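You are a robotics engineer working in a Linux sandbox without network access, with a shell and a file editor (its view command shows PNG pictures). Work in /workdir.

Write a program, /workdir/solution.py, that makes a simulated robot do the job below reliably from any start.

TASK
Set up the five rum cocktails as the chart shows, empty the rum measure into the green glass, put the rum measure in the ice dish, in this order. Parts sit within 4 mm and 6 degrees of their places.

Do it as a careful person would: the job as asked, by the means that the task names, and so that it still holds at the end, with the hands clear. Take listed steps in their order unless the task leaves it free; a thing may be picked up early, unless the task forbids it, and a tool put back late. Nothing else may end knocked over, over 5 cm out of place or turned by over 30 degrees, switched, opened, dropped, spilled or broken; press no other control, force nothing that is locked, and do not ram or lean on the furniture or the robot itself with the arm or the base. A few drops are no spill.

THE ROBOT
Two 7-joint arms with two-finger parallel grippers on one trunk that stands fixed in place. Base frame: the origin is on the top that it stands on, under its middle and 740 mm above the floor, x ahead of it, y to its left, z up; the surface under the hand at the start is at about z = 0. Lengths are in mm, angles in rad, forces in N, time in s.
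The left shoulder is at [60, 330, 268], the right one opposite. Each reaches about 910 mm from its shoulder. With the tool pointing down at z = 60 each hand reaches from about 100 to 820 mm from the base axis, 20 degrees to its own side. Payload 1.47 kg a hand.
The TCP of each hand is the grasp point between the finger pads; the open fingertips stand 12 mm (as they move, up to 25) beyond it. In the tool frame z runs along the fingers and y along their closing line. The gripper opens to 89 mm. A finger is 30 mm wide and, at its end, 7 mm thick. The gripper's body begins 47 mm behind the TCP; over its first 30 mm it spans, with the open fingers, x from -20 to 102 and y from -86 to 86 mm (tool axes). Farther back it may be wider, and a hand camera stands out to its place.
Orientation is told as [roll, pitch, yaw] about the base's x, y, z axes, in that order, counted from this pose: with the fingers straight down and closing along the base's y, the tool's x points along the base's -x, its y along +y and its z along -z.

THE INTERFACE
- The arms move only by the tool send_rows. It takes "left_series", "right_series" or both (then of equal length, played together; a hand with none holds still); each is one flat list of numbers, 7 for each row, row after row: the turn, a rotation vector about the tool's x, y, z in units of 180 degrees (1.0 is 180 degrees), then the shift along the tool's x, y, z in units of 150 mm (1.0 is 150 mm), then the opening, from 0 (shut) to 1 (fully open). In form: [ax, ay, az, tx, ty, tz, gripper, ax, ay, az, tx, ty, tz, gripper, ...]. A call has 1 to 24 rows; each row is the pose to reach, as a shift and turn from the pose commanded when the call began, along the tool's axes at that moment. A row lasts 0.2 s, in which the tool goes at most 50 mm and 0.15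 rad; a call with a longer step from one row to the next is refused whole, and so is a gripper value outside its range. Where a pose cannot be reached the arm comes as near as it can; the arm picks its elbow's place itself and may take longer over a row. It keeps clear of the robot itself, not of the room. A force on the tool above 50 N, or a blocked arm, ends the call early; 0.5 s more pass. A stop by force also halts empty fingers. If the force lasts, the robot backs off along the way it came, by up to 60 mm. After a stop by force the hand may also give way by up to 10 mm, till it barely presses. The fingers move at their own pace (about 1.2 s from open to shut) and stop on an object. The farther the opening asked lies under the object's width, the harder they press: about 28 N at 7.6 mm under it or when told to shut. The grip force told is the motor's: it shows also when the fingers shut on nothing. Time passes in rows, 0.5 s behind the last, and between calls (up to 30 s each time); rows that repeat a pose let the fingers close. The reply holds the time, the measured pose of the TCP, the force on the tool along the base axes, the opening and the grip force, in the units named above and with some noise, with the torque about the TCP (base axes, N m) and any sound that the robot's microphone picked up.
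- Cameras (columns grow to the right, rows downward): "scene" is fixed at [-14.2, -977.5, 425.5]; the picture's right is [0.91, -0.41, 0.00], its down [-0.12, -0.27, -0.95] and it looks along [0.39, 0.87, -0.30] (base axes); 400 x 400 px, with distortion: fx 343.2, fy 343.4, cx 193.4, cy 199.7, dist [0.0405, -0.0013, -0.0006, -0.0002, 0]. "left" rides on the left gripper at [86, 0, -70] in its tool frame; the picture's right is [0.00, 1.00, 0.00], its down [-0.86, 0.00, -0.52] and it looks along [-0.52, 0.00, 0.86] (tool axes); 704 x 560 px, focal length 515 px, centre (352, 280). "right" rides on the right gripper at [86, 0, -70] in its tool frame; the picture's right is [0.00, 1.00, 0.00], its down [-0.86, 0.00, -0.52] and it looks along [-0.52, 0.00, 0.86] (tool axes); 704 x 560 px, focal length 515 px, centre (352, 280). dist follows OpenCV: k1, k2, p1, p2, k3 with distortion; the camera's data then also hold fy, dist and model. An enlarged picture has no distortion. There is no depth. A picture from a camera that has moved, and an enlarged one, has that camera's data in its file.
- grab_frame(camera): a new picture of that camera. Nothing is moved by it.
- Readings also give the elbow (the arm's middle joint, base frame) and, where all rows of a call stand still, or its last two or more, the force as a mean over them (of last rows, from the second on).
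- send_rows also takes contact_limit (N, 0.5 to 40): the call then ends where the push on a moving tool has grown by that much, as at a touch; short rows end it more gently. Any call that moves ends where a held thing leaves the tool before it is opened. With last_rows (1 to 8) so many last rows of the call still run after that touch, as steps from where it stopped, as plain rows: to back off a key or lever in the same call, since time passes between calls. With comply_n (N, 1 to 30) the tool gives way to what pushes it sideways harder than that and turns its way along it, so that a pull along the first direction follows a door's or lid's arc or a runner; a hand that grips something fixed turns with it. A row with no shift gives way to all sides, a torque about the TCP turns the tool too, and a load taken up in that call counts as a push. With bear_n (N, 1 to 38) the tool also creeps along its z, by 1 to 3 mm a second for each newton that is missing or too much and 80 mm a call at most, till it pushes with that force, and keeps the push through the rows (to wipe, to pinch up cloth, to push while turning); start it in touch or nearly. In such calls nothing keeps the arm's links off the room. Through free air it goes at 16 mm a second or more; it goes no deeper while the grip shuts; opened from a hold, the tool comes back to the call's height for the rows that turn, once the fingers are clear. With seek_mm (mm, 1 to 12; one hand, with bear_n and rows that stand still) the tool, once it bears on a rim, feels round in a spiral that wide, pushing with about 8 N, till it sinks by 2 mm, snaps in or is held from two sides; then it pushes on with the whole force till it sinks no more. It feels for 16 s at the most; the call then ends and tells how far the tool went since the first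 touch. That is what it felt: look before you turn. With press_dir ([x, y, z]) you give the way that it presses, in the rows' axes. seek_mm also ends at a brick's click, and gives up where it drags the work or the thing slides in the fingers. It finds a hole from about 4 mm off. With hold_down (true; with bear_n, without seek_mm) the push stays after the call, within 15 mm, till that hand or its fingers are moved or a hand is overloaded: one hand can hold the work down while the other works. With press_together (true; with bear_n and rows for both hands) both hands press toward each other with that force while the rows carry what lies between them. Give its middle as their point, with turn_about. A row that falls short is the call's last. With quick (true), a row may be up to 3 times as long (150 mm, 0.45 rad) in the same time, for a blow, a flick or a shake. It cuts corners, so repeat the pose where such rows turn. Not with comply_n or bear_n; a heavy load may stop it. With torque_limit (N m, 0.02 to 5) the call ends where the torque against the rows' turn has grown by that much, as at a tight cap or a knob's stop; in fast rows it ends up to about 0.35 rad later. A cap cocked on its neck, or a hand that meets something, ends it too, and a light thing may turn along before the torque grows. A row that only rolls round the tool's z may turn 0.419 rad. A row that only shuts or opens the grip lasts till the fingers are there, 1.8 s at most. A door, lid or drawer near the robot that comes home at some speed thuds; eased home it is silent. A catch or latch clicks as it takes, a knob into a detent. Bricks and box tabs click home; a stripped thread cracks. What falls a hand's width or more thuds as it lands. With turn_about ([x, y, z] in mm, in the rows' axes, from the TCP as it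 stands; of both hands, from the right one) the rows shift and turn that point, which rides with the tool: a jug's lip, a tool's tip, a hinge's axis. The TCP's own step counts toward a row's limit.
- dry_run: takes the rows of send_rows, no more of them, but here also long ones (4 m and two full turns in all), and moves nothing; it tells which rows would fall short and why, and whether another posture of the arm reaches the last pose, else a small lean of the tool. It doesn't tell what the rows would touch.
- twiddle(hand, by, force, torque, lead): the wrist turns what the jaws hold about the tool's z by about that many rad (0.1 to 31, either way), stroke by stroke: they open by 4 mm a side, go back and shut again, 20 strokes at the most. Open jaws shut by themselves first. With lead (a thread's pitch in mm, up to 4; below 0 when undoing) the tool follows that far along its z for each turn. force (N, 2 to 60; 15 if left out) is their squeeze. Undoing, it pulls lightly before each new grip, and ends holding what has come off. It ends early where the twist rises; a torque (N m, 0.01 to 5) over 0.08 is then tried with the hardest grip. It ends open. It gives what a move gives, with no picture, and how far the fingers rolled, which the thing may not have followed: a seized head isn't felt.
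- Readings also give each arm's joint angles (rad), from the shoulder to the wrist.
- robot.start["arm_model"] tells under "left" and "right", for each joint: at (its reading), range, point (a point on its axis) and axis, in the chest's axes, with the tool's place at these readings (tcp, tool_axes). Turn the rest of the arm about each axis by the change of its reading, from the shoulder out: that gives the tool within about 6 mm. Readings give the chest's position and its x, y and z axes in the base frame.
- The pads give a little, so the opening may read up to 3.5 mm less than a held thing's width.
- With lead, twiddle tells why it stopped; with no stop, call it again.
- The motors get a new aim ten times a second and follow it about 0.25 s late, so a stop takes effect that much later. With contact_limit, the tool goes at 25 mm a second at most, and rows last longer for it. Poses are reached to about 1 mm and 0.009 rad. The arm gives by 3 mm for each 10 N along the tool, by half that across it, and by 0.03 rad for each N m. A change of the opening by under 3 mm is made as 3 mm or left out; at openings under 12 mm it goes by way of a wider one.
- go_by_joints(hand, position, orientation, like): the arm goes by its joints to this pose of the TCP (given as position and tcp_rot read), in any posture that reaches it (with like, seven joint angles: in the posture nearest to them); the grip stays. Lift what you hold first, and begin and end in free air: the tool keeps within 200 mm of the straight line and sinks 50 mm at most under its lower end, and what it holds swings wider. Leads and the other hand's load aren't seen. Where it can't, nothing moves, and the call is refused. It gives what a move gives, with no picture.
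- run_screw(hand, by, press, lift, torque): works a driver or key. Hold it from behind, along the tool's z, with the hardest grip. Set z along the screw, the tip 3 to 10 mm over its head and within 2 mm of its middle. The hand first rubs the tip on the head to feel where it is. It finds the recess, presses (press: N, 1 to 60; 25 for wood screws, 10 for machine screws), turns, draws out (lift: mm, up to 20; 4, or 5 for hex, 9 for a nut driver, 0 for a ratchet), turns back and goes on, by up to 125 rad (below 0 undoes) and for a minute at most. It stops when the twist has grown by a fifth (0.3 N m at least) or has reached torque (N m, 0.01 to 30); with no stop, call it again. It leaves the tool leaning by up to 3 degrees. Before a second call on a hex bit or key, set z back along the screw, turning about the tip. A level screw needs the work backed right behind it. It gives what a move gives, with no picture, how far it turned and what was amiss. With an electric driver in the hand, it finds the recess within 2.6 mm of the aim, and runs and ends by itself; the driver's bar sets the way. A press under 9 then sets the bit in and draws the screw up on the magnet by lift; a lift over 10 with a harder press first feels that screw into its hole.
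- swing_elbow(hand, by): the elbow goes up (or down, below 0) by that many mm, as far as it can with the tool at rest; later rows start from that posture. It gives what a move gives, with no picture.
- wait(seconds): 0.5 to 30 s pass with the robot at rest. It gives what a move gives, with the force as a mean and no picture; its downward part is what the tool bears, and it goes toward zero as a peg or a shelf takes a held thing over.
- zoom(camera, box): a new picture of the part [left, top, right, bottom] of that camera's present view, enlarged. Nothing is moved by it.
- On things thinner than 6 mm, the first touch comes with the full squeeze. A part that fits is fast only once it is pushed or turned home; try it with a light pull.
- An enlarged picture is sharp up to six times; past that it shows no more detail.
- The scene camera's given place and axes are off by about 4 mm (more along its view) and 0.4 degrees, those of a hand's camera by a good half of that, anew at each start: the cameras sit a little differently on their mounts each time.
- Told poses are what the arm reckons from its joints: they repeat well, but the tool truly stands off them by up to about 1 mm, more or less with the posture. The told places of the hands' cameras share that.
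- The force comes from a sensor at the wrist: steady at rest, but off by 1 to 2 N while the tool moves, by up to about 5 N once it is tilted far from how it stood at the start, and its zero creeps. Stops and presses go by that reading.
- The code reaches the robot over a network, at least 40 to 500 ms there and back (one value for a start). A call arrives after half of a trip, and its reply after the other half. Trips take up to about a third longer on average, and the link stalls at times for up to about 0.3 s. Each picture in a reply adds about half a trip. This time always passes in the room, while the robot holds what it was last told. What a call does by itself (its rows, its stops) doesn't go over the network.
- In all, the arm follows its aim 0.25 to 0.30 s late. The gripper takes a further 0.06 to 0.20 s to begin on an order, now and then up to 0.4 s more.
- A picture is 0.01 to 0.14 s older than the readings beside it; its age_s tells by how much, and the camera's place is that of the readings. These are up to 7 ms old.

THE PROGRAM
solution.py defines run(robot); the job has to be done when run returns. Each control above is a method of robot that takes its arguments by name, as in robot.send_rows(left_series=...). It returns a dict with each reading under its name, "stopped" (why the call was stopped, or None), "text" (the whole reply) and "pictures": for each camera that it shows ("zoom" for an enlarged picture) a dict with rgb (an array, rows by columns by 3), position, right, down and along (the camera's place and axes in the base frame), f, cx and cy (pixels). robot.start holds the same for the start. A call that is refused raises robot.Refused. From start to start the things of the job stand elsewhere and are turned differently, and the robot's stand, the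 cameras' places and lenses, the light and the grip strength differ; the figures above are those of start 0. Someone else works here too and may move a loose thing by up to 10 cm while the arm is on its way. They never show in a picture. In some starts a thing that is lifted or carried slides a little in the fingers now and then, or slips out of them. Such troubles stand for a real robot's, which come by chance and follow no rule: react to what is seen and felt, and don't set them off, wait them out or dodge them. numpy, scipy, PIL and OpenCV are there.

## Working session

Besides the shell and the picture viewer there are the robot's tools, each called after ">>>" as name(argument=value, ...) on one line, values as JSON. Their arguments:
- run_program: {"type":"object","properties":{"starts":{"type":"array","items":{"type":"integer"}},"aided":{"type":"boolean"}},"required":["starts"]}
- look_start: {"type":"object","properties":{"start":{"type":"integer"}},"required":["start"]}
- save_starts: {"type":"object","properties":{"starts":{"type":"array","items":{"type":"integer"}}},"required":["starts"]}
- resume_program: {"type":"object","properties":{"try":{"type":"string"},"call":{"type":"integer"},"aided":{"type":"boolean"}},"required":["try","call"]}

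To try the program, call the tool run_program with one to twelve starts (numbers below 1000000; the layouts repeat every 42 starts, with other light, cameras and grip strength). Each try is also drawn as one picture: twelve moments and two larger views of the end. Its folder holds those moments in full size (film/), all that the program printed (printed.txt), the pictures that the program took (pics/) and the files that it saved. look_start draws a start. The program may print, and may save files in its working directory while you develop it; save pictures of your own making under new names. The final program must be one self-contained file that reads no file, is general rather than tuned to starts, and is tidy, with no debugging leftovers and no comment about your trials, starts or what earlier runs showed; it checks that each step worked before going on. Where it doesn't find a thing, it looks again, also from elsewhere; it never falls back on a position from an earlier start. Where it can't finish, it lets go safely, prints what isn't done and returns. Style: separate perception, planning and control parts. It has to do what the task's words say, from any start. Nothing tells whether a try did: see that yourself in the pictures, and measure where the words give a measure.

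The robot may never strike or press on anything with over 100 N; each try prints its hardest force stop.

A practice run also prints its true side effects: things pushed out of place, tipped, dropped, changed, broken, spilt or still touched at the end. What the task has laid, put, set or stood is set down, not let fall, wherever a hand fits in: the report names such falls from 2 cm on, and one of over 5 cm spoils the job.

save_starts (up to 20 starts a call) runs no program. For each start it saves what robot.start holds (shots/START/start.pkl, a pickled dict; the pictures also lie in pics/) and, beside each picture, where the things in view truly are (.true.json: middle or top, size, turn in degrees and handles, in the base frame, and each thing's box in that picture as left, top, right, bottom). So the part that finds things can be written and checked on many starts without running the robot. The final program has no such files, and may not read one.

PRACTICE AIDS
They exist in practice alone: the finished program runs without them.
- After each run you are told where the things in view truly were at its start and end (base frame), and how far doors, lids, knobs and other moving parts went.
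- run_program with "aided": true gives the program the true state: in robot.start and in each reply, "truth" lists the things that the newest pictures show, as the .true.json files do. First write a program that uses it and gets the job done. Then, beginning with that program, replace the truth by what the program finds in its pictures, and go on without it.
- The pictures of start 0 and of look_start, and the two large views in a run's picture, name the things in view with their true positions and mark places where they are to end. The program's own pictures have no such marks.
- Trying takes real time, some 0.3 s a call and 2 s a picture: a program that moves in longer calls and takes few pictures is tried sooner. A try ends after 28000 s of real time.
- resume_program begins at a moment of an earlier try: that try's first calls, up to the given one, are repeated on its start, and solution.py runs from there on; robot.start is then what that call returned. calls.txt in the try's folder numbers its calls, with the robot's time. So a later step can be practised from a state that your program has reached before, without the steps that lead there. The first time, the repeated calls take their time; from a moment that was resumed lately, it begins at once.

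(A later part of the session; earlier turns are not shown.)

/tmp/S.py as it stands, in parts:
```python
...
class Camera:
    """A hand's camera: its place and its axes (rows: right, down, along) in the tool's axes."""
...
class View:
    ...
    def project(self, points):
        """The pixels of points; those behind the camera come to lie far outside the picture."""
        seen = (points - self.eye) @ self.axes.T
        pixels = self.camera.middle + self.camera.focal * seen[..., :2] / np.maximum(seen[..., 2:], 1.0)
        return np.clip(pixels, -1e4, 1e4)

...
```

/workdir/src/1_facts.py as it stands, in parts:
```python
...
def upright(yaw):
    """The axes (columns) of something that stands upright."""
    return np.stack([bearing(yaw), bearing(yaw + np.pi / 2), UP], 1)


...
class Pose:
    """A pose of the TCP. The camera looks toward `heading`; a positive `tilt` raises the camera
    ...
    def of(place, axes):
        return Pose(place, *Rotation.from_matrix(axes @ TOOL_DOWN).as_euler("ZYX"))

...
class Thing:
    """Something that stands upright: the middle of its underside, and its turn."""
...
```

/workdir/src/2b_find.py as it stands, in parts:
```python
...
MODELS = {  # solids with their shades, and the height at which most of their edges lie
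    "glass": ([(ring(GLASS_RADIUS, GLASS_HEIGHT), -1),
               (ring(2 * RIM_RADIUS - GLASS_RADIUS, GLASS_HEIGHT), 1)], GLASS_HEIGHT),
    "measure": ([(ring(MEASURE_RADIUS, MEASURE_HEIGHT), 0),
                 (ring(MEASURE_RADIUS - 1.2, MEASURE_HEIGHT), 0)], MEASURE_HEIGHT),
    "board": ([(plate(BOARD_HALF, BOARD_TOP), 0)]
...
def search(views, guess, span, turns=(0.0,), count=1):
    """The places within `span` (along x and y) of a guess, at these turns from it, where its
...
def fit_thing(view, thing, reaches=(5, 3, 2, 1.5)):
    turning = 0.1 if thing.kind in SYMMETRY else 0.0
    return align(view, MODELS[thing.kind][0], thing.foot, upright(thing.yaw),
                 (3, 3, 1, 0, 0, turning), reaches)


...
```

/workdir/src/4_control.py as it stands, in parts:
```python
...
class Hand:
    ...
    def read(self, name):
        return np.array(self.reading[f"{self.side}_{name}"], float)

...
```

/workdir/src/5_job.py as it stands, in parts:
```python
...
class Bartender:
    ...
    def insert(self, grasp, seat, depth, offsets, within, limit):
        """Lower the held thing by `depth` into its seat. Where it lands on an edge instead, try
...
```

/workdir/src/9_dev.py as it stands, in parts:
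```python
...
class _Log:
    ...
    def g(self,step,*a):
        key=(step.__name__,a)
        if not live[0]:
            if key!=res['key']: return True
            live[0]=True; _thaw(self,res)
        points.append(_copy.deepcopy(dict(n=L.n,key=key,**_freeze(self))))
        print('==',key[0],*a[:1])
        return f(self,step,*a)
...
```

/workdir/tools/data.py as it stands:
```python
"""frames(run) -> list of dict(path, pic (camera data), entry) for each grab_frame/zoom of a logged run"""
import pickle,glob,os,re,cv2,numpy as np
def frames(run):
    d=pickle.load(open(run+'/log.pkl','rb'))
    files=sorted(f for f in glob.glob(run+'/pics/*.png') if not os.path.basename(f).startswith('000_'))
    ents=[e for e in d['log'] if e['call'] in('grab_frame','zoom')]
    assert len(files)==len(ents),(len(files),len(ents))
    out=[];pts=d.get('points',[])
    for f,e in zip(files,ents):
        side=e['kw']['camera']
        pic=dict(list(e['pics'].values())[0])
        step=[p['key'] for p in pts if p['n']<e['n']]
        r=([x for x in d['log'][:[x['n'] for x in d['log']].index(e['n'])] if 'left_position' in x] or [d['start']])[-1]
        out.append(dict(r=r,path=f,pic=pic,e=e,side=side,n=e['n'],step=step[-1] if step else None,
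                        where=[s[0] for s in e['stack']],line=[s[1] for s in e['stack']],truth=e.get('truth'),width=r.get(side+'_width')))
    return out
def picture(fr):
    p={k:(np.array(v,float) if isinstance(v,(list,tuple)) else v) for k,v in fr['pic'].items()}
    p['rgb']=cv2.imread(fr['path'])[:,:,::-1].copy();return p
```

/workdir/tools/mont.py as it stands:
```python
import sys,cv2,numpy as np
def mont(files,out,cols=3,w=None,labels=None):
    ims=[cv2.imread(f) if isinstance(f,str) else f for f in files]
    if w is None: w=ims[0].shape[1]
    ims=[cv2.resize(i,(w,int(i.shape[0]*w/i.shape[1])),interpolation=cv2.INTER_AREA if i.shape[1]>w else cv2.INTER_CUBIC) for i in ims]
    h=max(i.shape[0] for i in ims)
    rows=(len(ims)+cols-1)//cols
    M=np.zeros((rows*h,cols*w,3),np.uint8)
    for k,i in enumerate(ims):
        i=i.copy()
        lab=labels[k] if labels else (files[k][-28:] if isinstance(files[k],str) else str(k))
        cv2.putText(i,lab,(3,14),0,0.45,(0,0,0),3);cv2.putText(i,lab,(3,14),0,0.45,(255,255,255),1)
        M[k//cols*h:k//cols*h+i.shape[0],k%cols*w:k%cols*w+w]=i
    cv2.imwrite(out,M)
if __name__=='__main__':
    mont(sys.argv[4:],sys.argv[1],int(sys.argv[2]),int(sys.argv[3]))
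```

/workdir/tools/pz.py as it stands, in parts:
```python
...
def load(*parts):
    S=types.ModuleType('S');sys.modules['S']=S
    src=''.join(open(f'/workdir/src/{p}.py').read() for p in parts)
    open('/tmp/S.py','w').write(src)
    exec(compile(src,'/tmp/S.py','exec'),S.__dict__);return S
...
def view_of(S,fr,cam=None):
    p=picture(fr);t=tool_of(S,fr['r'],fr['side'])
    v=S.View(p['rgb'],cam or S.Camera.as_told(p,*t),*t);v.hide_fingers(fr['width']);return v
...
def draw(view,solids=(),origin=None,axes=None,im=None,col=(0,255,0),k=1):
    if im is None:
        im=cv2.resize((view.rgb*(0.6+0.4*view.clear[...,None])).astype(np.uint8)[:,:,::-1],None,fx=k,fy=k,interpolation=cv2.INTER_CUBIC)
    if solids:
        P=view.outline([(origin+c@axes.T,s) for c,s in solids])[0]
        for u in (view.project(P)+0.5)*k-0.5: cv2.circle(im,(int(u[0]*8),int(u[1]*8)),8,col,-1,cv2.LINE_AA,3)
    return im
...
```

>>> run_program(starts=[1,3,4,7,10,11,12,13,29,33], aided=true)

```text
start 1: the program ran to its end; ended at 736 s after 557 calls; force stops 0; side effects: none; picture: runs/026_start1/film.png
truly, at the start (base frame, mm): tasting board middle [264.0, 14.0, 11.0], turned -91.0 degrees; ice block middle [385.0, 323.0, 20.0], turned 80.0 degrees; lime wheel middle [348.0, -290.0, 27.0], turned -89.0 degrees; blue glass middle [462.0, 223.0, 41.0], turned 170.0 degrees; ice block middle [386.0, 383.0, 20.0], turned 87.0 degrees; lime wheel middle [280.0, -292.0, 27.0], turned -89.0 degrees; orange glass middle [407.0, -120.0, 41.0], turned -65.0 degrees; ice block middle [325.0, 324.0, 20.0], turned 94.0 degrees; orange wheel middle [416.0, -289.0, 33.0], turned -89.0 degrees; yellow glass middle [491.0, -239.0, 41.0], turned 167.0 degrees; pineapple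 wedge middle [314.0, -291.0, 27.0], turned -89.0 degrees; red glass middle [452.0, 67.0, 41.0], turned -150.0 degrees; lemon wheel middle [382.0, -290.0, 30.0], turned -89.0 degrees; rum measure middle [378.0, 500.0, 28.0], turned -36.0 degrees; dish top [355.0, 354.0, 4.0], turned 89.0 degrees; ice dish middle [355.0, 354.0, 7.0], turned 89.0 degrees
truly, at the end (base frame, mm): tasting board middle [264.0, 14.0, 11.0], turned -91.0 degrees; green glass middle [280.0, 197.0, 54.0], turned -113.0 degrees; lime wheel middle [293.0, 172.0, 92.0], turned -61.0 degrees; blue glass middle [278.0, 106.0, 54.0], turned 170.0 degrees; lime wheel middle [291.0, 82.0, 92.0], turned -61.0 degrees; orange glass middle [275.0, 13.0, 54.0], turned -35.0 degrees; orange wheel middle [289.0, -10.0, 92.0], turned -61.0 degrees; yellow glass middle [276.0, -78.0, 54.0], turned 77.0 degrees; pineapple wedge middle [289.0, -103.0, 93.0], turned -61.0 degrees; red glass middle [272.0, -170.0, 54.0], turned -164.0 degrees; lemon wheel middle [285.0, -195.0, 92.0], turned -61.0 degrees; rum measure middle [356.0, 354.0, 32.0], turned 114.0 degrees; dish top [355.0, 354.0, 4.0], turned 89.0 degrees
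[243] Trouble: the ice is not where it was.
[557] All done.

start 3: the program ran to its end; ended at 833 s after 608 calls; force stops 0; side effects: none; picture: runs/026_start3/film.png
truly, at the start (base frame, mm): tasting board middle [216.0, 35.0, 11.0], turned -75.0 degrees; green glass middle [401.0, -151.0, 41.0], turned -71.0 degrees; ice block middle [325.0, 400.0, 20.0], turned 26.0 degrees; lime wheel middle [289.0, -316.0, 27.0], turned -85.0 degrees; blue glass middle [462.0, 299.0, 41.0], turned -180.0 degrees; ice block middle [374.0, 434.0, 20.0], turned 33.0 degrees; lime wheel middle [221.0, -321.0, 27.0], turned -85.0 degrees; orange glass middle [468.0, 10.0, 41.0], turned 158.0 degrees; ice block middle [291.0, 449.0, 20.0], turned 40.0 degrees; orange wheel middle [357.0, -310.0, 33.0], turned -85.0 degrees; yellow glass middle [484.0, -246.0, 41.0], turned -119.0 degrees; pineapple wedge middle [255.0, -319.0, 27.0], turned -85.0 degrees; red glass middle [417.0, 168.0, 41.0], turned -77.0 degrees; lemon wheel middle [323.0, -313.0, 30.0], turned -85.0 degrees; rum measure middle [501.0, 411.0, 28.0], turned 79.0 degrees; dish top [332.0, 441.0, 4.0], turned 35.0 degrees
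truly, at the end (base frame, mm): tasting board middle [216.0, 35.0, 11.0], turned -75.0 degrees; green glass middle [181.0, 217.0, 54.0], turned -116.0 degrees; lime wheel middle [201.0, 197.0, 92.0], turned 134.0 degrees; blue glass middle [205.0, 127.0, 54.0], turned -164.0 degrees; ice block middle [205.0, 126.0, 43.0], turned -50.0 degrees; lime wheel middle [225.0, 108.0, 92.0], turned -46.0 degrees; orange glass middle [228.0, 38.0, 54.0], turned 174.0 degrees; ice block middle [229.0, 38.0, 43.0], turned -25.0 degrees; orange wheel middle [247.0, 19.0, 92.0], turned -45.0 degrees; yellow glass middle [250.0, -51.0, 54.0], turned -105.0 degrees; pineapple wedge middle [254.0, -56.0, 51.0], turned -39.0 degrees; red glass middle [274.0, -141.0, 54.0], turned -108.0 degrees; lemon wheel middle [293.0, -161.0, 92.0], turned -45.0 degrees; rum measure middle [333.0, 442.0, 32.0], turned 139.0 degrees; dish top [332.0, 441.0, 4.0], turned 35.0 degrees
[385] Trouble: the orange does not go into its place.
[449] Trouble: the orange does not go into its place.
[466] Trouble: that is no orange but pineapple.
[608] All done.

start 4: the program ran to its end; ended at 1087 s after 805 calls; force stops 0; side effects: none; picture: runs/026_start4/film.png
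truly, at the start (base frame, mm): tasting board middle [286.0, -82.0, 11.0], turned -92.0 degrees; green glass middle [512.0, -148.0, 41.0], turned 100.0 degrees; ice block middle [402.0, 241.0, 20.0], turned -17.0 degrees; lime wheel middle [310.0, -424.0, 27.0], turned -89.0 degrees; blue glass middle [248.0, 301.0, 41.0], turned 179.0 degrees; ice block middle [461.0, 233.0, 20.0], turned -10.0 degrees; lime wheel middle [242.0, -425.0, 27.0], turned -89.0 degrees; orange glass middle [417.0, -128.0, 41.0], turned -141.0 degrees; ice block middle [410.0, 300.0, 20.0], turned -3.0 degrees; orange wheel middle [378.0, -423.0, 33.0], turned -89.0 degrees; yellow glass middle [425.0, -216.0, 41.0], turned -175.0 degrees; pineapple wedge middle [276.0, -425.0, 27.0], turned -89.0 degrees; red glass middle [430.0, 87.0, 41.0], turned 64.0 degrees; lemon wheel middle [344.0, -424.0, 30.0], turned -89.0 degrees; rum measure middle [430.0, 418.0, 28.0], turned 163.0 degrees; dish top [435.0, 267.0, 4.0], turned -8.0 degrees
truly, at the end (base frame, mm): tasting board middle [286.0, -82.0, 11.0], turned -92.0 degrees; green glass middle [303.0, 103.0, 54.0], turned -13.0 degrees; lime wheel middle [310.0, -424.0, 27.0], turned -89.0 degrees; blue glass middle [300.0, 10.0, 54.0], turned -166.0 degrees; orange glass middle [298.0, -82.0, 54.0], turned -126.0 degrees; yellow glass middle [296.0, -175.0, 54.0], turned -175.0 degrees; pineapple wedge middle [276.0, -425.0, 27.0], turned -89.0 degrees; red glass middle [293.0, -266.0, 54.0], turned 19.0 degrees; lemon wheel middle [316.0, 78.0, 92.0], turned 119.0 degrees; rum measure middle [430.0, 418.0, 28.0], turned 163.0 degrees
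[38] Trouble: the green glass is not where it was.
[297] Trouble: that is no lime but lemon.
[408] Trouble: that is no pineapple but orange.
[805] Not done: put the pineapple on the yellow glass; put the lemon on the red glass; pour the rum and put the measure into the dish

start 7: the program ran to its end; ended at 545 s after 416 calls; force stops 0; side effects: fl fruit is still touched; picture: runs/026_start7/film.png
truly, at the start (base frame, mm): tasting board middle [301.0, -80.0, 11.0], turned -90.0 degrees; green glass middle [426.0, -289.0, 41.0], turned -66.0 degrees; ice block middle [340.0, 257.0, 20.0], turned 78.0 degrees; lime wheel middle [222.0, -440.0, 27.0], turned -65.0 degrees; blue glass middle [495.0, 101.0, 41.0], turned 95.0 degrees; ice block middle [343.0, 316.0, 20.0], turned 85.0 degrees; orange glass middle [455.0, -137.0, 41.0], turned -106.0 degrees; ice block middle [280.0, 260.0, 20.0], turned 92.0 degrees; orange wheel middle [284.0, -411.0, 33.0], turned -65.0 degrees; yellow glass middle [142.0, -199.0, 41.0], turned 121.0 degrees; red glass middle [481.0, -22.0, 41.0], turned -139.0 degrees; lemon wheel middle [253.0, -426.0, 30.0], turned -65.0 degrees; rum measure middle [517.0, 224.0, 28.0], turned 97.0 degrees; dish top [311.0, 288.0, 4.0], turned 87.0 degrees; recipe chart middle [662.0, 134.0, 133.0], turned -90.0 degrees
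truly, at the end (base frame, mm): tasting board middle [301.0, -80.0, 11.0], turned -90.0 degrees; blue glass middle [313.0, 12.0, 54.0], turned 110.0 degrees; ice block middle [315.0, -81.0, 43.0], turned 53.0 degrees; orange glass middle [313.0, -80.0, 54.0], turned -91.0 degrees; orange wheel middle [282.0, -409.0, 149.0], turned -65.0 degrees; yellow glass middle [313.0, -172.0, 54.0], turned 16.0 degrees; pineapple wedge middle [191.0, -454.0, 27.0], turned -65.0 degrees; red glass middle [313.0, -264.0, 54.0], turned -155.0 degrees; lemon wheel middle [253.0, -426.0, 30.0], turned -65.0 degrees; rum measure middle [517.0, 224.0, 28.0], turned 97.0 degrees; garnish rack middle [222.0, -440.0, 9.0], turned -65.0 degrees; leaflet middle [648.0, -399.0, 133.0], turned -88.0 degrees
[38] Trouble: the green glass is not where it was.
[393] Trouble: the left arm fell short.
[396] Trouble: the left hand finds no way there.
[416] Not done: put the orange on the orange glass; put the pineapple on the yellow glass; put the lemon on the red glass; pour the rum and put the measure into the dish

start 10: the program ran to its end; ended at 653 s after 487 calls; force stops 0; side effects: none; picture: runs/026_start10/film.png
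truly, at the start (base frame, mm): tasting board middle [208.0, 14.0, 11.0], turned 80.0 degrees; green glass middle [478.0, -79.0, 41.0], turned 68.0 degrees; ice block middle [290.0, 471.0, 20.0], turned -24.0 degrees; lime wheel middle [432.0, -346.0, 27.0], turned -93.0 degrees; blue glass middle [408.0, 219.0, 41.0], turned 80.0 degrees; ice block middle [348.0, 456.0, 20.0], turned -17.0 degrees; lime wheel middle [364.0, -343.0, 27.0], turned -93.0 degrees; orange glass middle [374.0, 88.0, 41.0], turned 68.0 degrees; ice block middle [305.0, 529.0, 20.0], turned -10.0 degrees; orange wheel middle [500.0, -349.0, 33.0], turned -93.0 degrees; yellow glass middle [365.0, -170.0, 41.0], turned -73.0 degrees; pineapple wedge middle [398.0, -344.0, 27.0], turned -93.0 degrees; red glass middle [388.0, -28.0, 41.0], turned 2.0 degrees; lemon wheel middle [466.0, -347.0, 30.0], turned -93.0 degrees; rum measure middle [305.0, 350.0, 28.0], turned 20.0 degrees; dish top [327.0, 493.0, 4.0], turned -15.0 degrees
truly, at the end (base frame, mm): tasting board middle [208.0, 14.0, 11.0], turned 80.0 degrees; green glass middle [165.0, -166.0, 54.0], turned 38.0 degrees; ice block middle [196.0, 17.0, 43.0], turned -140.0 degrees; lime wheel middle [171.0, -49.0, 92.0], turned -70.0 degrees; blue glass middle [181.0, -75.0, 54.0], turned 21.0 degrees; ice block middle [180.0, -73.0, 43.0], turned -75.0 degrees; lime wheel middle [156.0, -139.0, 92.0], turned -70.0 degrees; orange glass middle [197.0, 16.0, 54.0], turned 53.0 degrees; ice block middle [166.0, -165.0, 43.0], turned -99.0 degrees; orange wheel middle [187.0, 42.0, 92.0], turned -70.0 degrees; yellow glass middle [212.0, 107.0, 54.0], turned -28.0 degrees; pineapple wedge middle [203.0, 132.0, 93.0], turned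 -70.0 degrees; red glass middle [227.0, 198.0, 54.0], turned 32.0 degrees; lemon wheel middle [218.0, 223.0, 92.0], turned 111.0 degrees; rum measure middle [328.0, 493.0, 32.0], turned -40.0 degrees; dish top [327.0, 493.0, 4.0], turned -15.0 degrees
[487] All done.

start 11: the program ran to its end; ended at 796 s after 495 calls; force stops 0; side effects: none; picture: runs/026_start11/film.png
truly, at the start (base frame, mm): tasting board middle [284.0, 190.0, 11.0], turned -96.0 degrees; green glass middle [433.0, 20.0, 41.0], turned -101.0 degrees; ice block middle [158.0, 556.0, 20.0], turned -80.0 degrees; lime wheel middle [344.0, -145.0, 27.0], turned -94.0 degrees; blue glass middle [458.0, 584.0, 41.0], turned -8.0 degrees; ice block middle [178.0, 499.0, 20.0], turned -73.0 degrees; lime wheel middle [276.0, -141.0, 27.0], turned -94.0 degrees; orange glass middle [486.0, 167.0, 41.0], turned 135.0 degrees; ice block middle [215.0, 576.0, 20.0], turned -66.0 degrees; orange wheel middle [412.0, -150.0, 33.0], turned -94.0 degrees; yellow glass middle [338.0, -350.0, 41.0], turned 12.0 degrees; pineapple wedge middle [310.0, -143.0, 27.0], turned -94.0 degrees; red glass middle [510.0, 404.0, 41.0], turned 18.0 degrees; lemon wheel middle [378.0, -147.0, 30.0], turned -94.0 degrees; rum measure middle [514.0, 254.0, 28.0], turned -1.0 degrees; dish top [196.0, 538.0, 4.0], turned -71.0 degrees
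truly, at the end (base frame, mm): tasting board middle [284.0, 190.0, 11.0], turned -96.0 degrees; green glass middle [313.0, 372.0, 54.0], turned -71.0 degrees; ice block middle [306.0, 281.0, 43.0], turned -160.0 degrees; lime wheel middle [325.0, 347.0, 92.0], turned -66.0 degrees; blue glass middle [305.0, 281.0, 54.0], turned -68.0 degrees; ice block middle [297.0, 188.0, 43.0], turned -135.0 degrees; lime wheel middle [317.0, 256.0, 92.0], turned -66.0 degrees; orange glass middle [296.0, 190.0, 54.0], turned 151.0 degrees; orange wheel middle [307.0, 164.0, 92.0], turned -66.0 degrees; yellow glass middle [286.0, 99.0, 54.0], turned 88.0 degrees; pineapple wedge middle [297.0, 74.0, 93.0], turned -66.0 degrees; red glass middle [279.0, 5.0, 54.0], turned -176.0 degrees; lemon wheel middle [290.0, -20.0, 92.0], turned -66.0 degrees; rum measure middle [196.0, 538.0, 32.0], turned -61.0 degrees; dish top [196.0, 538.0, 4.0], turned -71.0 degrees; ice dish middle [196.0, 538.0, 7.0], turned -71.0 degrees
[136] Trouble: the yellow glass is not where it was.
[495] All done.

start 12: the program ran to its end; ended at 985 s after 553 calls; force stops 0; side effects: none; picture: runs/026_start12/film.png
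truly, at the start (base frame, mm): tasting board middle [273.0, -80.0, 11.0], turned -88.0 degrees; green glass middle [407.0, -181.0, 41.0], turned 66.0 degrees; ice block middle [303.0, 382.0, 20.0], turned -151.0 degrees; lime wheel middle [232.0, -456.0, 27.0], turned -64.0 degrees; blue glass middle [418.0, 160.0, 41.0], turned 163.0 degrees; ice block middle [256.0, 345.0, 20.0], turned -144.0 degrees; orange glass middle [437.0, -82.0, 41.0], turned -1.0 degrees; ice block middle [340.0, 335.0, 20.0], turned -137.0 degrees; orange wheel middle [293.0, -427.0, 33.0], turned -64.0 degrees; yellow glass middle [412.0, -440.0, 41.0], turned 5.0 degrees; red glass middle [430.0, 14.0, 41.0], turned 63.0 degrees; lemon wheel middle [263.0, -442.0, 30.0], turned -64.0 degrees; rum measure middle [467.0, 250.0, 28.0], turned 33.0 degrees; dish top [298.0, 340.0, 4.0], turned -142.0 degrees; leaflet middle [643.0, -291.0, 133.0], turned -84.0 degrees; recipe chart middle [659.0, 216.0, 133.0], turned -89.0 degrees
truly, at the end (base frame, mm): tasting board middle [273.0, -80.0, 11.0], turned -88.0 degrees; green glass middle [279.0, 104.0, 54.0], turned -8.0 degrees; ice block middle [303.0, 382.0, 20.0], turned -151.0 degrees; lime wheel middle [232.0, -456.0, 27.0], turned -64.0 degrees; blue glass middle [282.0, 13.0, 54.0], turned 163.0 degrees; ice block middle [256.0, 345.0, 20.0], turned -144.0 degrees; lime wheel middle [171.0, -486.0, 27.0], turned -64.0 degrees; orange glass middle [287.0, -80.0, 54.0], turned 14.0 degrees; ice block middle [340.0, 335.0, 20.0], turned -137.0 degrees; orange wheel middle [293.0, -427.0, 33.0], turned -64.0 degrees; yellow glass middle [412.0, -440.0, 41.0], turned 5.0 degrees; pineapple wedge middle [201.0, -471.0, 27.0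], turned -64.0 degrees; red glass middle [430.0, 14.0, 41.0], turned 63.0 degrees; lemon wheel middle [263.0, -442.0, 30.0], turned -64.0 degrees; rum measure middle [467.0, 250.0, 28.0], turned 33.0 degrees; dish top [298.0, 340.0, 4.0], turned -142.0 degrees
[38] Trouble: the green glass is not where it was.
[155] Trouble: the board is not where it was.
[240] Trouble: there is no sign of the board.
[553] Not done: put the yellow glass on the board; put the red glass on the board; put ice into the green glass; put ice into the blue glass; put ice into the orange glass; put the lime on the green g

start 13: the program ran to its end; ended at 1346 s after 879 calls; force stops 0; side effects: none; picture: runs/026_start13/film.png
truly, at the start (base frame, mm): tasting board middle [212.0, -21.0, 11.0], turned 99.0 degrees; green glass middle [392.0, -127.0, 41.0], turned -98.0 degrees; ice block middle [364.0, 393.0, 20.0], turned -15.0 degrees; lime wheel middle [400.0, -344.0, 27.0], turned -98.0 degrees; blue glass middle [365.0, 194.0, 41.0], turned -70.0 degrees; ice block middle [423.0, 387.0, 20.0], turned -8.0 degrees; lime wheel middle [332.0, -334.0, 27.0], turned -98.0 degrees; orange glass middle [419.0, -24.0, 41.0], turned -1.0 degrees; ice block middle [370.0, 453.0, 20.0], turned -1.0 degrees; orange wheel middle [467.0, -353.0, 33.0], turned -98.0 degrees; yellow glass middle [415.0, -221.0, 41.0], turned 174.0 degrees; pineapple wedge middle [366.0, -339.0, 27.0], turned -98.0 degrees; red glass middle [357.0, 101.0, 41.0], turned 89.0 degrees; lemon wheel middle [433.0, -348.0, 30.0], turned -98.0 degrees; rum measure middle [230.0, 374.0, 28.0], turned 58.0 degrees; dish top [397.0, 420.0, 4.0], turned -6.0 degrees
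truly, at the end (base frame, mm): tasting board middle [212.0, -21.0, 11.0], turned 99.0 degrees; green glass middle [229.0, -205.0, 54.0], turned -113.0 degrees; ice block middle [199.0, -22.0, 43.0], turned -38.0 degrees; lime wheel middle [213.0, -183.0, 92.0], turned -51.0 degrees; blue glass middle [215.0, -114.0, 54.0], turned -116.0 degrees; lime wheel middle [197.0, -93.0, 92.0], turned -51.0 degrees; orange glass middle [201.0, -23.0, 54.0], turned -30.0 degrees; orange wheel middle [184.0, -1.0, 92.0], turned -51.0 degrees; yellow glass middle [186.0, 67.0, 54.0], turned -130.0 degrees; pineapple wedge middle [366.0, -339.0, 27.0], turned -98.0 degrees; red glass middle [172.0, 158.0, 54.0], turned 104.0 degrees; lemon wheel middle [433.0, -348.0, 30.0], turned -98.0 degrees; rum measure middle [230.0, 374.0, 28.0], turned 58.0 degrees; dish top [397.0, 420.0, 4.0], turned -6.0 degrees
[172] Trouble: the orange glass does not go into its place.
[375] Trouble: that is no lime but lemon.
[419] Trouble: that is no lime but lemon.
[879] Not done: put the pineapple on the yellow glass; put the lemon on the red glass; pour the rum and put the measure into the dish

start 29: the program ran to its end; ended at 731 s after 490 calls; force stops 0; side effects: fl measure is still touched; picture: runs/026_start29/film.png
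truly, at the start (base frame, mm): tasting board middle [325.0, 235.0, 11.0], turned -86.0 degrees; ice block middle [371.0, 613.0, 20.0], turned -179.0 degrees; lime wheel middle [348.0, -68.0, 27.0], turned -87.0 degrees; blue glass middle [456.0, 409.0, 41.0], turned 84.0 degrees; ice block middle [312.0, 603.0, 20.0], turned -172.0 degrees; lime wheel middle [280.0, -72.0, 27.0], turned -87.0 degrees; orange glass middle [479.0, 221.0, 41.0], turned 24.0 degrees; ice block middle [381.0, 554.0, 20.0], turned -165.0 degrees; orange wheel middle [416.0, -65.0, 33.0], turned -87.0 degrees; pineapple wedge middle [314.0, -70.0, 27.0], turned -87.0 degrees; red glass middle [484.0, 322.0, 41.0], turned 162.0 degrees; lemon wheel middle [382.0, -67.0, 30.0], turned -87.0 degrees; rum measure middle [129.0, 579.0, 28.0], turned -148.0 degrees; dish top [347.0, 579.0, 4.0], turned -170.0 degrees; ice dish middle [347.0, 579.0, 7.0], turned -170.0 degrees; garnish rack middle [348.0, -68.0, 9.0], turned -87.0 degrees
truly, at the end (base frame, mm): tasting board middle [325.0, 235.0, 11.0], turned -86.0 degrees; green glass middle [322.0, 420.0, 54.0], turned 151.0 degrees; ice block middle [333.0, 328.0, 43.0], turned -151.0 degrees; lime wheel middle [338.0, 397.0, 92.0], turned -56.0 degrees; blue glass middle [331.0, 328.0, 54.0], turned 24.0 degrees; lime wheel middle [347.0, 305.0, 92.0], turned -56.0 degrees; orange glass middle [337.0, 236.0, 54.0], turned 24.0 degrees; ice block middle [323.0, 420.0, 43.0], turned -176.0 degrees; orange wheel middle [352.0, 213.0, 92.0], turned -56.0 degrees; yellow glass middle [343.0, 146.0, 54.0], turned -129.0 degrees; pineapple wedge middle [358.0, 124.0, 93.0], turned -56.0 degrees; red glass middle [349.0, 52.0, 54.0],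 turned -108.0 degrees; rum measure middle [291.0, 448.0, 182.0], turned -18.0 degrees; dish top [347.0, 579.0, 4.0], turned -170.0 degrees; ice dish middle [347.0, 579.0, 7.0], turned -170.0 degrees; recipe chart middle [644.0, 467.0, 133.0], turned -90.0 degrees
[467] Trouble: the left arm fell short.
[470] Trouble: the left hand finds no way there.
[472] Trouble: the left hand finds no way there.
[490] Not done: pour the rum and put the measure into the dish

start 33: the program ran to its end; ended at 1157 s after 813 calls; force stops 0; side effects: none; picture: runs/026_start33/film.png
truly, at the start (base frame, mm): tasting board middle [219.0, -199.0, 11.0], turned -90.0 degrees; green glass middle [373.0, -215.0, 41.0], turned 41.0 degrees; ice block middle [210.0, 140.0, 20.0], turned 54.0 degrees; lime wheel middle [398.0, -442.0, 27.0], turned -130.0 degrees; blue glass middle [445.0, -6.0, 41.0], turned 177.0 degrees; ice block middle [237.0, 193.0, 20.0], turned 61.0 degrees; lime wheel middle [346.0, -399.0, 27.0], turned -130.0 degrees; orange glass middle [474.0, -98.0, 41.0], turned -47.0 degrees; ice block middle [156.0, 167.0, 20.0], turned 68.0 degrees; orange wheel middle [450.0, -485.0, 33.0], turned -130.0 degrees; yellow glass middle [369.0, -614.0, 41.0], turned -2.0 degrees; pineapple wedge middle [372.0, -420.0, 27.0], turned -130.0 degrees; red glass middle [341.0, -110.0, 41.0], turned -113.0 degrees; lemon wheel middle [424.0, -464.0, 30.0], turned -130.0 degrees; rum measure middle [506.0, 116.0, 28.0], turned 43.0 degrees; dish top [197.0, 180.0, 4.0], turned 63.0 degrees
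truly, at the end (base frame, mm): tasting board middle [219.0, -199.0, 11.0], turned -90.0 degrees; green glass middle [230.0, -13.0, 54.0], turned 101.0 degrees; lime wheel middle [265.0, -73.0, 44.0], turned -60.0 degrees; blue glass middle [230.0, -106.0, 54.0], turned 148.0 degrees; ice block middle [232.0, -200.0, 43.0], turned 50.0 degrees; lime wheel middle [256.0, -149.0, 44.0], turned -60.0 degrees; orange glass middle [231.0, -199.0, 54.0], turned -79.0 degrees; ice block middle [230.0, -106.0, 43.0], turned 27.0 degrees; orange wheel middle [245.0, -222.0, 92.0], turned -60.0 degrees; yellow glass middle [231.0, -291.0, 54.0], turned 28.0 degrees; pineapple wedge middle [231.0, -295.0, 51.0], turned 125.0 degrees; red glass middle [232.0, -384.0, 54.0], turned 172.0 degrees; lemon wheel middle [232.0, -384.0, 76.0], turned 127.0 degrees; rum measure middle [196.0, 180.0, 32.0], turned -126.0 degrees; dish top [197.0, 180.0, 4.0], turned 63.0 degrees
[38] Trouble: the green glass is not where it was.
[404] Trouble: the lime does not go into its place.
[467] Trouble: the lime does not go into its place.
[813] All done.
```

```bash
cd /workdir; for s in 1 3 4 7 10 11 12 13 29 33; do echo "--- $s"; grep -h "Trouble\|NOT ON\|SOUND\|STOP\|touched" runs/026_start$s/log.txt | cut -c1-110 | awk '{k=$0; sub(/^\[[0-9]+\] /,"",k); if(k!=p) print; p=k}' | head -12; done; grep -h "kinds" runs/026_start*/log.txt | cut -d' ' -f5- | tr -d "{}':," | awk '{print}' | column -c 200 | head -50
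```

```text
--- 1
[243] Trouble: the ice is not where it was.
--- 3
[385] Trouble: the orange does not go into its place.
[466] Trouble: that is no orange but pineapple.
[527] NOT ON RIM
--- 4
[38] Trouble: the green glass is not where it was.
[297] Trouble: that is no lime but lemon.
[408] Trouble: that is no pineapple but orange.
[492] Trouble: there is no sign of the pineapple.
--- 7
[38] Trouble: the green glass is not where it was.
[339] NOT ON RIM
[393] Trouble: the left arm fell short.
[396] Trouble: the left hand finds no way there.
--- 10
--- 11
[136] Trouble: the yellow glass is not where it was.
--- 12
[38] Trouble: the green glass is not where it was.
[155] Trouble: the board is not where it was.
[240] Trouble: there is no sign of the board.
--- 13
[172] Trouble: the orange glass does not go into its place.
[375] Trouble: that is no lime but lemon.
[488] Trouble: that is no pineapple but lime.
[566] Trouble: there is no sign of the pineapple.
--- 29
[467] Trouble: the left arm fell short.
[470] Trouble: the left hand finds no way there.
--- 33
[38] Trouble: the green glass is not where it was.
[353] NOT ON RIM
[404] Trouble: the lime does not go into its place.
[584] NOT ON RIM
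[639] Trouble: the lemon does not go into its place.
[766] NOT ON RIMbash: column: command not found
```

```bash
cd /workdir && cat > tools/kinds.py <<'EOF'
import sys,re,pickle,numpy as np
sys.path.insert(0,'/workdir/tools')
from pz import *
for run in sys.argv[1:]:
    F={f['n']:f for f in frames(run)};L=open(run+'/log.txt').read().splitlines();out=[]
    for i,l in enumerate(L):
        m=re.match(r'\[(\d+)\]   kinds (\w+) (.*)',l)
        if m:
            d=eval(m[3]);n=int(re.match(r'\[(\d+)',L[i-1])[1]);f=F[n];tcp=np.array(f['r'][f['side']+'_position'])
            t=min((t for t in f['truth'] if ' w' in t['name']),key=lambda t:np.hypot(*(np.array(t['centre'])-tcp)[:2]))
            k=t['name'].split()[0];best=max(v for kk,v in d.items() if kk!=k)
            out.append(f"{n}:{k[:3]}{'' if k==m[2] else '(as '+m[2][:3]+')'} {d[k]:.2f}/{best:.2f}{'!' if best>d[k] else ''}")
    print(run[9:],'  '.join(out))
EOF
python3 tools/kinds.py runs/026_start*; sed -n '/== garnish green/,/== garnish red/p' runs/026_start33/log.txt | grep -v "DRY" | cut -c1-120 | head -48
```

```text
start1 359:lim 0.67/0.63  388:lim 0.65/0.63  423:ora 0.77/0.62  457:pin 0.83/0.68  490:lem 0.85/0.72
start10 288:lim 0.72/0.65  322:lim 0.62/0.55  351:ora 0.79/0.66  381:pin 0.69/0.50  415:lem 0.78/0.71
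start11 304:lim 0.69/0.56  333:lim 0.76/0.59  363:ora 0.79/0.61  395:pin 0.75/0.62  428:lem 0.80/0.68
start12 
start13 374:lim 0.52/0.61!  384:lim 0.61/0.67!  418:lem(as lim) 0.84/0.70  428:lim 0.73/0.59  457:ora 0.84/0.65  487:pin 0.57/0.66!
start29 291:lim 0.80/0.70  320:lim 0.83/0.65  354:ora 0.83/0.56  385:pin 0.84/0.67  418:lem 0.87/0.68
start3 280:lim 0.78/0.55  309:lim 0.80/0.67  339:pin(as ora) 0.65/0.63  401:pin(as ora) 0.36/0.63!  465:pin(as ora) 0.66/0.63  475:ora 0.69/0.60  505:pin 0.61/0.66!  536:lem 0.70/0.71!
start33 304:lim 0.74/0.75!  362:lim 0.73/0.67  420:lim 0.71/0.70  483:lim 0.64/0.71!  534:ora 0.70/0.47  564:pin 0.69/0.66  593:lem 0.68/0.67  656:lem 0.71/0.70  718:lem 0.64/0.59
start4 296:lim 0.54/0.68!  306:lem(as lim) 0.81/0.77  337:lim 0.76/0.54  370:ora 0.71/0.59  407:pin 0.67/0.76!
start7 296:lim 0.59/0.60!  349:lim 0.76/0.62  385:ora 0.81/0.68
[295] == garnish green
[298] plan right 0.0 2.39
[302]   loc lime [6.53 7.25 0.08] 0.0 s0.60 m0.60 v1.00
[304]   loc lime [1.52 1.58 0.45] 0.0 s0.74 m0.74 v1.00
[305]   kinds lime {'lime': 0.74, 'lemon': 0.65, 'orange': 0.48, 'pineapple': 0.75}
[315]   loc green glass [-0.51 -0.29  0.95] 0.0 s0.72 m0.72 v1.00
[317]   loc green glass [0.33 0.23 0.93] 0.0 s0.74 m0.74 v0.94
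[320]   insert [ 0. -0.  0.] True [ 0.61 -0.17 21.5 ] [-0.3  0.2 -0.1]
[323]   insert [-0.5   0.86 -0.  ] True [-0.39  1.33 21.  ] [-0.1  0.3  0.4]
[328]   insert [ 0.5  -0.86  0.  ] True [ 0.31 -0.57 19.3 ] [0.1 0.1 0. ]
[332]   insert [-1.01  1.73 -0.  ] True [-1.19  1.93 20.7 ] [0.  0.2 0. ]
[335]   insert [ 1.01 -1.73  0.  ] True [ 1.31 -1.47 15.5 ] [-0.4 -0.2  0.1]
[338]   insert [-1.51  2.59 -0.  ] True [-1.49  2.83 18.9 ] [-0.1  0.1  0.2]
[343]   insert [ 1.51 -2.59  0.  ] True [ 1.21 -2.37 11.3 ] [0.1 0.2 0.1]
[346]   insert [-2.01  3.46 -0.  ] True [-1.89  3.63 17.8 ] [-0.2  0.1  0. ]
[349]   insert [ 2.01 -3.46  0.  ] False [ 1.92 -3.29 -1.4 ] [0.4 0.  0.3]
[353]   loc lime [-0.7  -1.51 -0.13] 0.0 s0.34 m0.34 v1.00
[353] NOT ON RIM
[353] == garnish blue
[356] plan right 0.0 2.19
[360]   loc lime [6.48 7.8  0.04] 0.0 s0.53 m0.53 v1.00
[362]   loc lime [1.62 1.45 0.39] 0.0 s0.73 m0.73 v1.00
[363]   kinds lime {'lime': 0.73, 'lemon': 0.67, 'orange': 0.5, 'pineapple': 0.64}
[373]   loc blue glass [-0.84  0.28  0.95] 0.0 s0.70 m0.70 v1.00
[375]   loc blue glass [ 0.12 -0.44  0.72] 0.0 s0.75 m0.75 v0.94
[378]   insert [ 0. -0.  0.] True [ 0.32  0.41 21.4 ] [-0.1  0.5  0.1]
[381]   insert [-0.5   0.86 -0.  ] True [-1.18  0.71 21.3 ] [0.  0.4 0.2]
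[384]   insert [ 0.5  -0.86  0.  ] True [ 1.18 -0.52 19.4 ] [0.  0.  0.4]
[387]   insert [-1.01  1.73 -0.  ] True [-0.98  1.81 21.  ] [-0.1  0.1  0.3]
[390]   insert [ 1.01 -1.73  0.  ] True [ 0.82 -1.59 18.2 ] [0.  0.1 0. ]
[393]   insert [-1.51  2.59 -0.  ] True [-0.58  3.21 20.7 ] [-0.1  0.4  0. ]
[397]   insert [ 1.51 -2.59  0.  ] True [ 1.48 -2.82 16.  ] [0.2 0.1 0.2]
[400]   insert [-2.01  3.46 -0.  ] True [-2.28  3.61 21.  ] [0.1 0.2 0. ]
[403]   insert [ 2.01 -3.46  0.  ] True [ 2.68 -3.52 13.9 ] [0.2 0.3 0. ]
[404] Trouble: the lime does not go into its place.
[414] plan right 0.0 2.17
[418]   loc lime [-1.86 -1.48 -0.01] 0.0 s0.74 m0.74 v1.00
[420]   loc lime [2.   2.16 0.56] 0.0 s0.71 m0.71 v1.00
[421]   kinds lime {'lime': 0.71, 'lemon': 0.7, 'orange': 0.56, 'pineapple': 0.69}
[431]   loc blue glass [-0.2   0.1   1.04] 0.0 s0.69 m0.69 v1.00
[433]   loc blue glass [ 0.13 -0.07  0.79] 0.0 s0.76 m0.76 v0.94
[436]   insert [ 0. -0.  0.] True [ 0.04  0.56 20.9 ] [0.  0.2 0.2]
[443]   insert [-0.5   0.86 -0.  ] True [-0.46  1.06 21.2 ] [0.1 0.2 0.2]
[448]   insert [ 0.5  -0.86  0.  ] True [ 1.04 -0.54 19.3 ] [ 0.  -0.2  0.3]
[451]   insert [-1.01  1.73 -0.  ] True [-0.86  2.26 21.4 ] [0.  0.1 0.1]
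[454]   insert [ 1.01 -1.73  0.  ] True [ 1.64 -1.44 18.1 ] [ 0.1  0.1 -0.2]
[457]   insert [-1.51  2.59 -0.  ] True [-1.56  2.46 21.5 ] [-0.1 -0.1  0. ]
[460]   insert [ 1.51 -2.59  0.  ] True [ 1.14 -2.44 16.6 ] [0.  0.3 0. ]
```

```bash
cd /workdir && cat >> tools/pz.py <<'EOF'
def open_run(S,run):
    run=run if '/' in run else '/workdir/runs/'+run
    F=frames(run);pts=pickle.load(open(run+'/log.pkl','rb'))['points']
    cams={s:S.Camera(**h['cam']) for s,h in zip(('left','right'),pts[-1]['hands'])}
    for f in F: f['view']=lambda f=f: view_of(S,f,cams[f['side']])
    return {f['n']:f for f in F}
def grid(ims,cols,path='/tmp/o.png',k=1):
    ims=[cv2.resize(i,None,fx=k,fy=k,interpolation=cv2.INTER_AREA) for i in ims] if k!=1 else list(ims)
    ims+=[ims[0]*0]*(-len(ims)%cols)
    cv2.imwrite(path,np.vstack([np.hstack(ims[i:i+cols]) for i in range(0,len(ims),cols)]))
def nearest_truth(f,words):
    tcp=np.array(f['r'][f['side']+'_position'])
    t=min((t for t in f['truth'] if 'centre' in t and any(w in t['name'] for w in words)),key=lambda t:np.hypot(*(np.array(t['centre'])-tcp)[:2]))
    return t,np.array([*t['centre'][:2],t['foot_top_z'][0]],float),np.radians(t['yaw'])
def crop(im,v,p,w,h,k=1):
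    u=((v.project(np.array(p,float))+0.5)*k).astype(int);im=cv2.copyMakeBorder(im,h,h,w,w,0)
    x,y=np.clip(u[0],0,704*k),np.clip(u[1],0,560*k)
    return im[y+h//2:y+h//2+h,x+w//2:x+w//2+w].copy()
EOF
grep -h "cand rack" runs/026_start{33,3,4,13,7}/log.txt | grep "^\[[23][0-9]\]" | awk '{print $4,$5,$6,$7}' | paste - - - - | head; cat > /tmp/t11.py <<'EOF'
import sys;sys.path.insert(0,'/workdir/tools')
from pz import *
S=load('1_facts','2a_core','2b_find');S.print=lambda *a:0
ims=[]
for run,ns in (('33',(302,304,592)),('3',(338,504)),('4',(295,406)),('13',(373,486)),('7',(295,))):
    F=open_run(S,'026_start'+run)
    for n in ns:
        f=F[n];v=f['view']();t,foot,yaw=nearest_truth(f,(' w',));k=t['name'].split()[0]
        th=S.Thing(k,foot,yaw);g=S.search([v],th,10)[0][0];fit=S.fit_thing(v,g);f0=S.fit_thing(v,th)
        print(run,n,k,'search',S.upright(yaw).T@(g.foot-foot),'fit',S.upright(yaw).T@(fit.origin-foot),round(fit.support,2),'from truth',S.upright(yaw).T@(f0.origin-foot),round(f0.support,2),'tilt',round(S.Pose.of(v.tcp,v.tool).tilt,2))
        im=draw(v,S.MODELS[k][0],foot,S.upright(yaw),col=(255,0,0));im=draw(v,S.MODELS[k][0],fit.origin,fit.axes,im)
        ims.append(crop(im,v,foot+[0,0,25],300,340))
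grid(ims,5)
EOF
python3 /tmp/t11.py
```

```text
[ 398.01 -441.22] 0.86	[ 381.77 -427.62] 0.69	[ 408.45 -449.56] 0.66	[602.21 183.05] 0.57 True
[ 286.82 -317.16] 0.81	[ 272.47 -318.41] 0.6	[ 303.24 -315.86] 0.53	[ 309.15 -424.3 ]
[ 326.47 -424.02] 0.6	[ 294.66 -424.48] 0.56	[ 277.28 -424.75] 0.49	[ 400.72 -342.27] 0.84
[ 390.66 -340.8 ]	[ 376.06 -338.69] 0.61	[ 427.01 -346.13] 0.57	[ 222.7 -442.2] 0.75
[ 241.38 -433.67] 0.62	[600.95 259.2 ] 0.6		
33 302 lime search [-9.92  0.16  0.  ] fit [-10.31  -0.39   0.08] 0.61 from truth [-0.15  0.03 -0.04] 0.58 tilt 0.0
33 304 lime search [-12.42   0.02   0.  ] fit [-12.54  -0.02   0.39] 0.66 from truth [-0.04  0.13  0.46] 0.64 tilt 0.0Traceback (most recent call last):
  File "/tmp/t11.py", line 8, in <module>
    f=F[n];v=f['view']();t,foot,yaw=nearest_truth(f,(' w',));k=t['name'].split()[0]
      ~^^^
KeyError: 592
```

View /tmp/o.png

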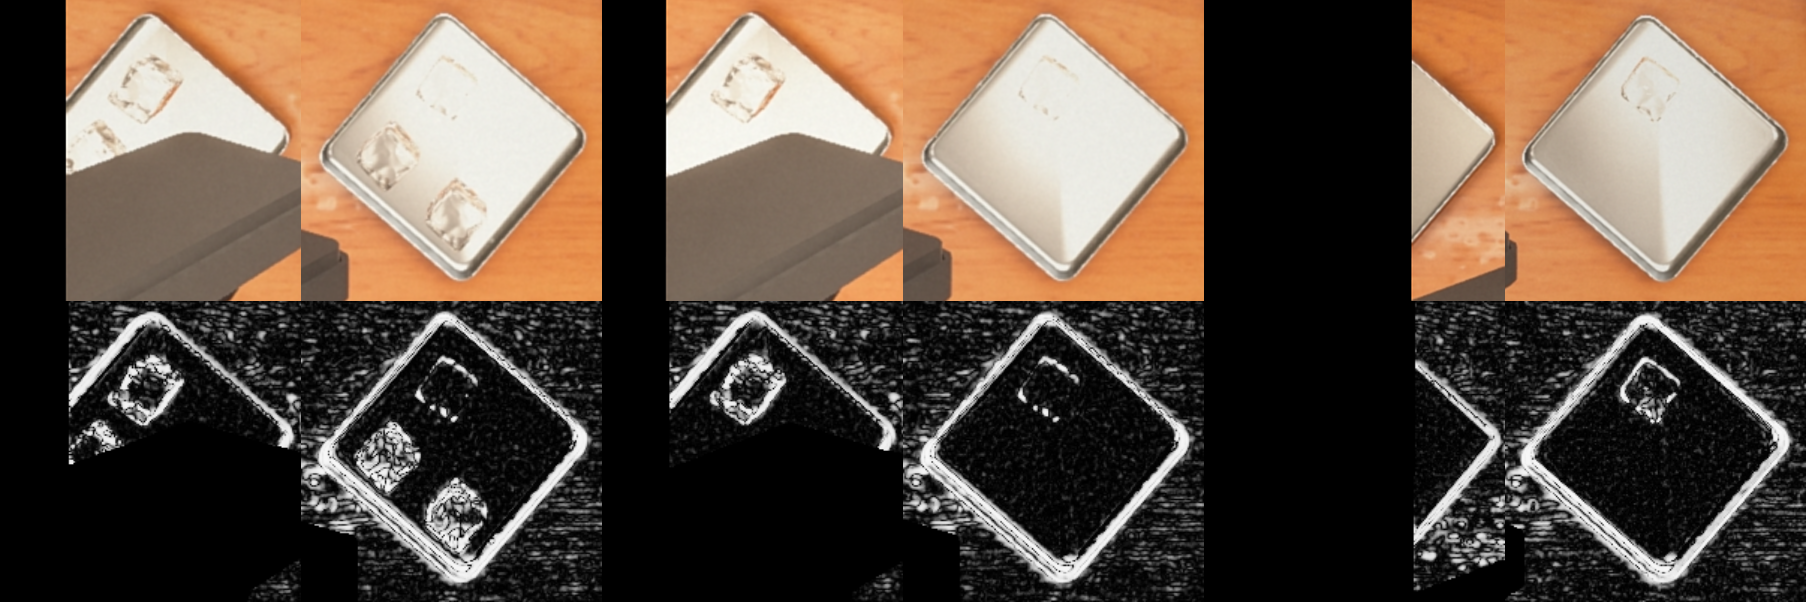

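```bash
cd /workdir && sed -i 's/f=F\[n\];v=/f=F[max(k for k in F if k<=n+1)];v=/' /tmp/t11.py && python3 /tmp/t11.py
```

```text
33 302 lime search [-9.92  0.16  0.  ] fit [-10.31  -0.39   0.08] 0.61 from truth [-0.15  0.03 -0.04] 0.58 tilt 0.0
33 304 lime search [-12.42   0.02   0.  ] fit [-12.54  -0.02   0.39] 0.66 from truth [-0.04  0.13  0.46] 0.64 tilt 0.0
33 592 lemon search [ 0.7  -0.06  0.  ] fit [-0.27 -0.08  0.27] 0.61 from truth [-0.38 -0.08  0.44] 0.61 tilt -0.24
3 338 pineapple search [-1.45  0.63  0.  ] fit [-1.34  0.74  0.01] 0.72 from truth [-1.32  0.74  0.11] 0.72 tilt 0.01
3 504 pineapple search [-1.49  0.13  0.  ] fit [-1.17  0.36  0.25] 0.69 from truth [-1.07  0.36  0.34] 0.69 tilt 0.01
4 295 lime search [-0.01 -0.5   0.  ] fit [ 0.6  -0.34  0.12] 0.57 from truth [ 0.6  -0.34  0.12] 0.57 tilt -0.0
4 406 pineapple search [-0.01 -0.5   0.  ] fit [ 0.48 -0.47 -0.12] 0.65 from truth [-0.58 -0.47 -0.08] 0.65 tilt 0.46
13 373 lime search [-0.56  0.43  0.  ] fit [-0.32  0.68 -0.06] 0.55 from truth [-0.31  0.67 -0.04] 0.55 tilt 0.24
13 486 pineapple search [-10.11   0.09   0.  ] fit [-9.3   0.03 -0.12] 0.6 from truth [ 0.32 -0.01  0.13] 0.7 tilt 0.0
7 295 lime search [-1.33 -0.48  0.  ] fit [-0.89 -0.51  0.32] 0.76 from truth [-0.82 -0.51  0.38] 0.76 tilt -0.25
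```

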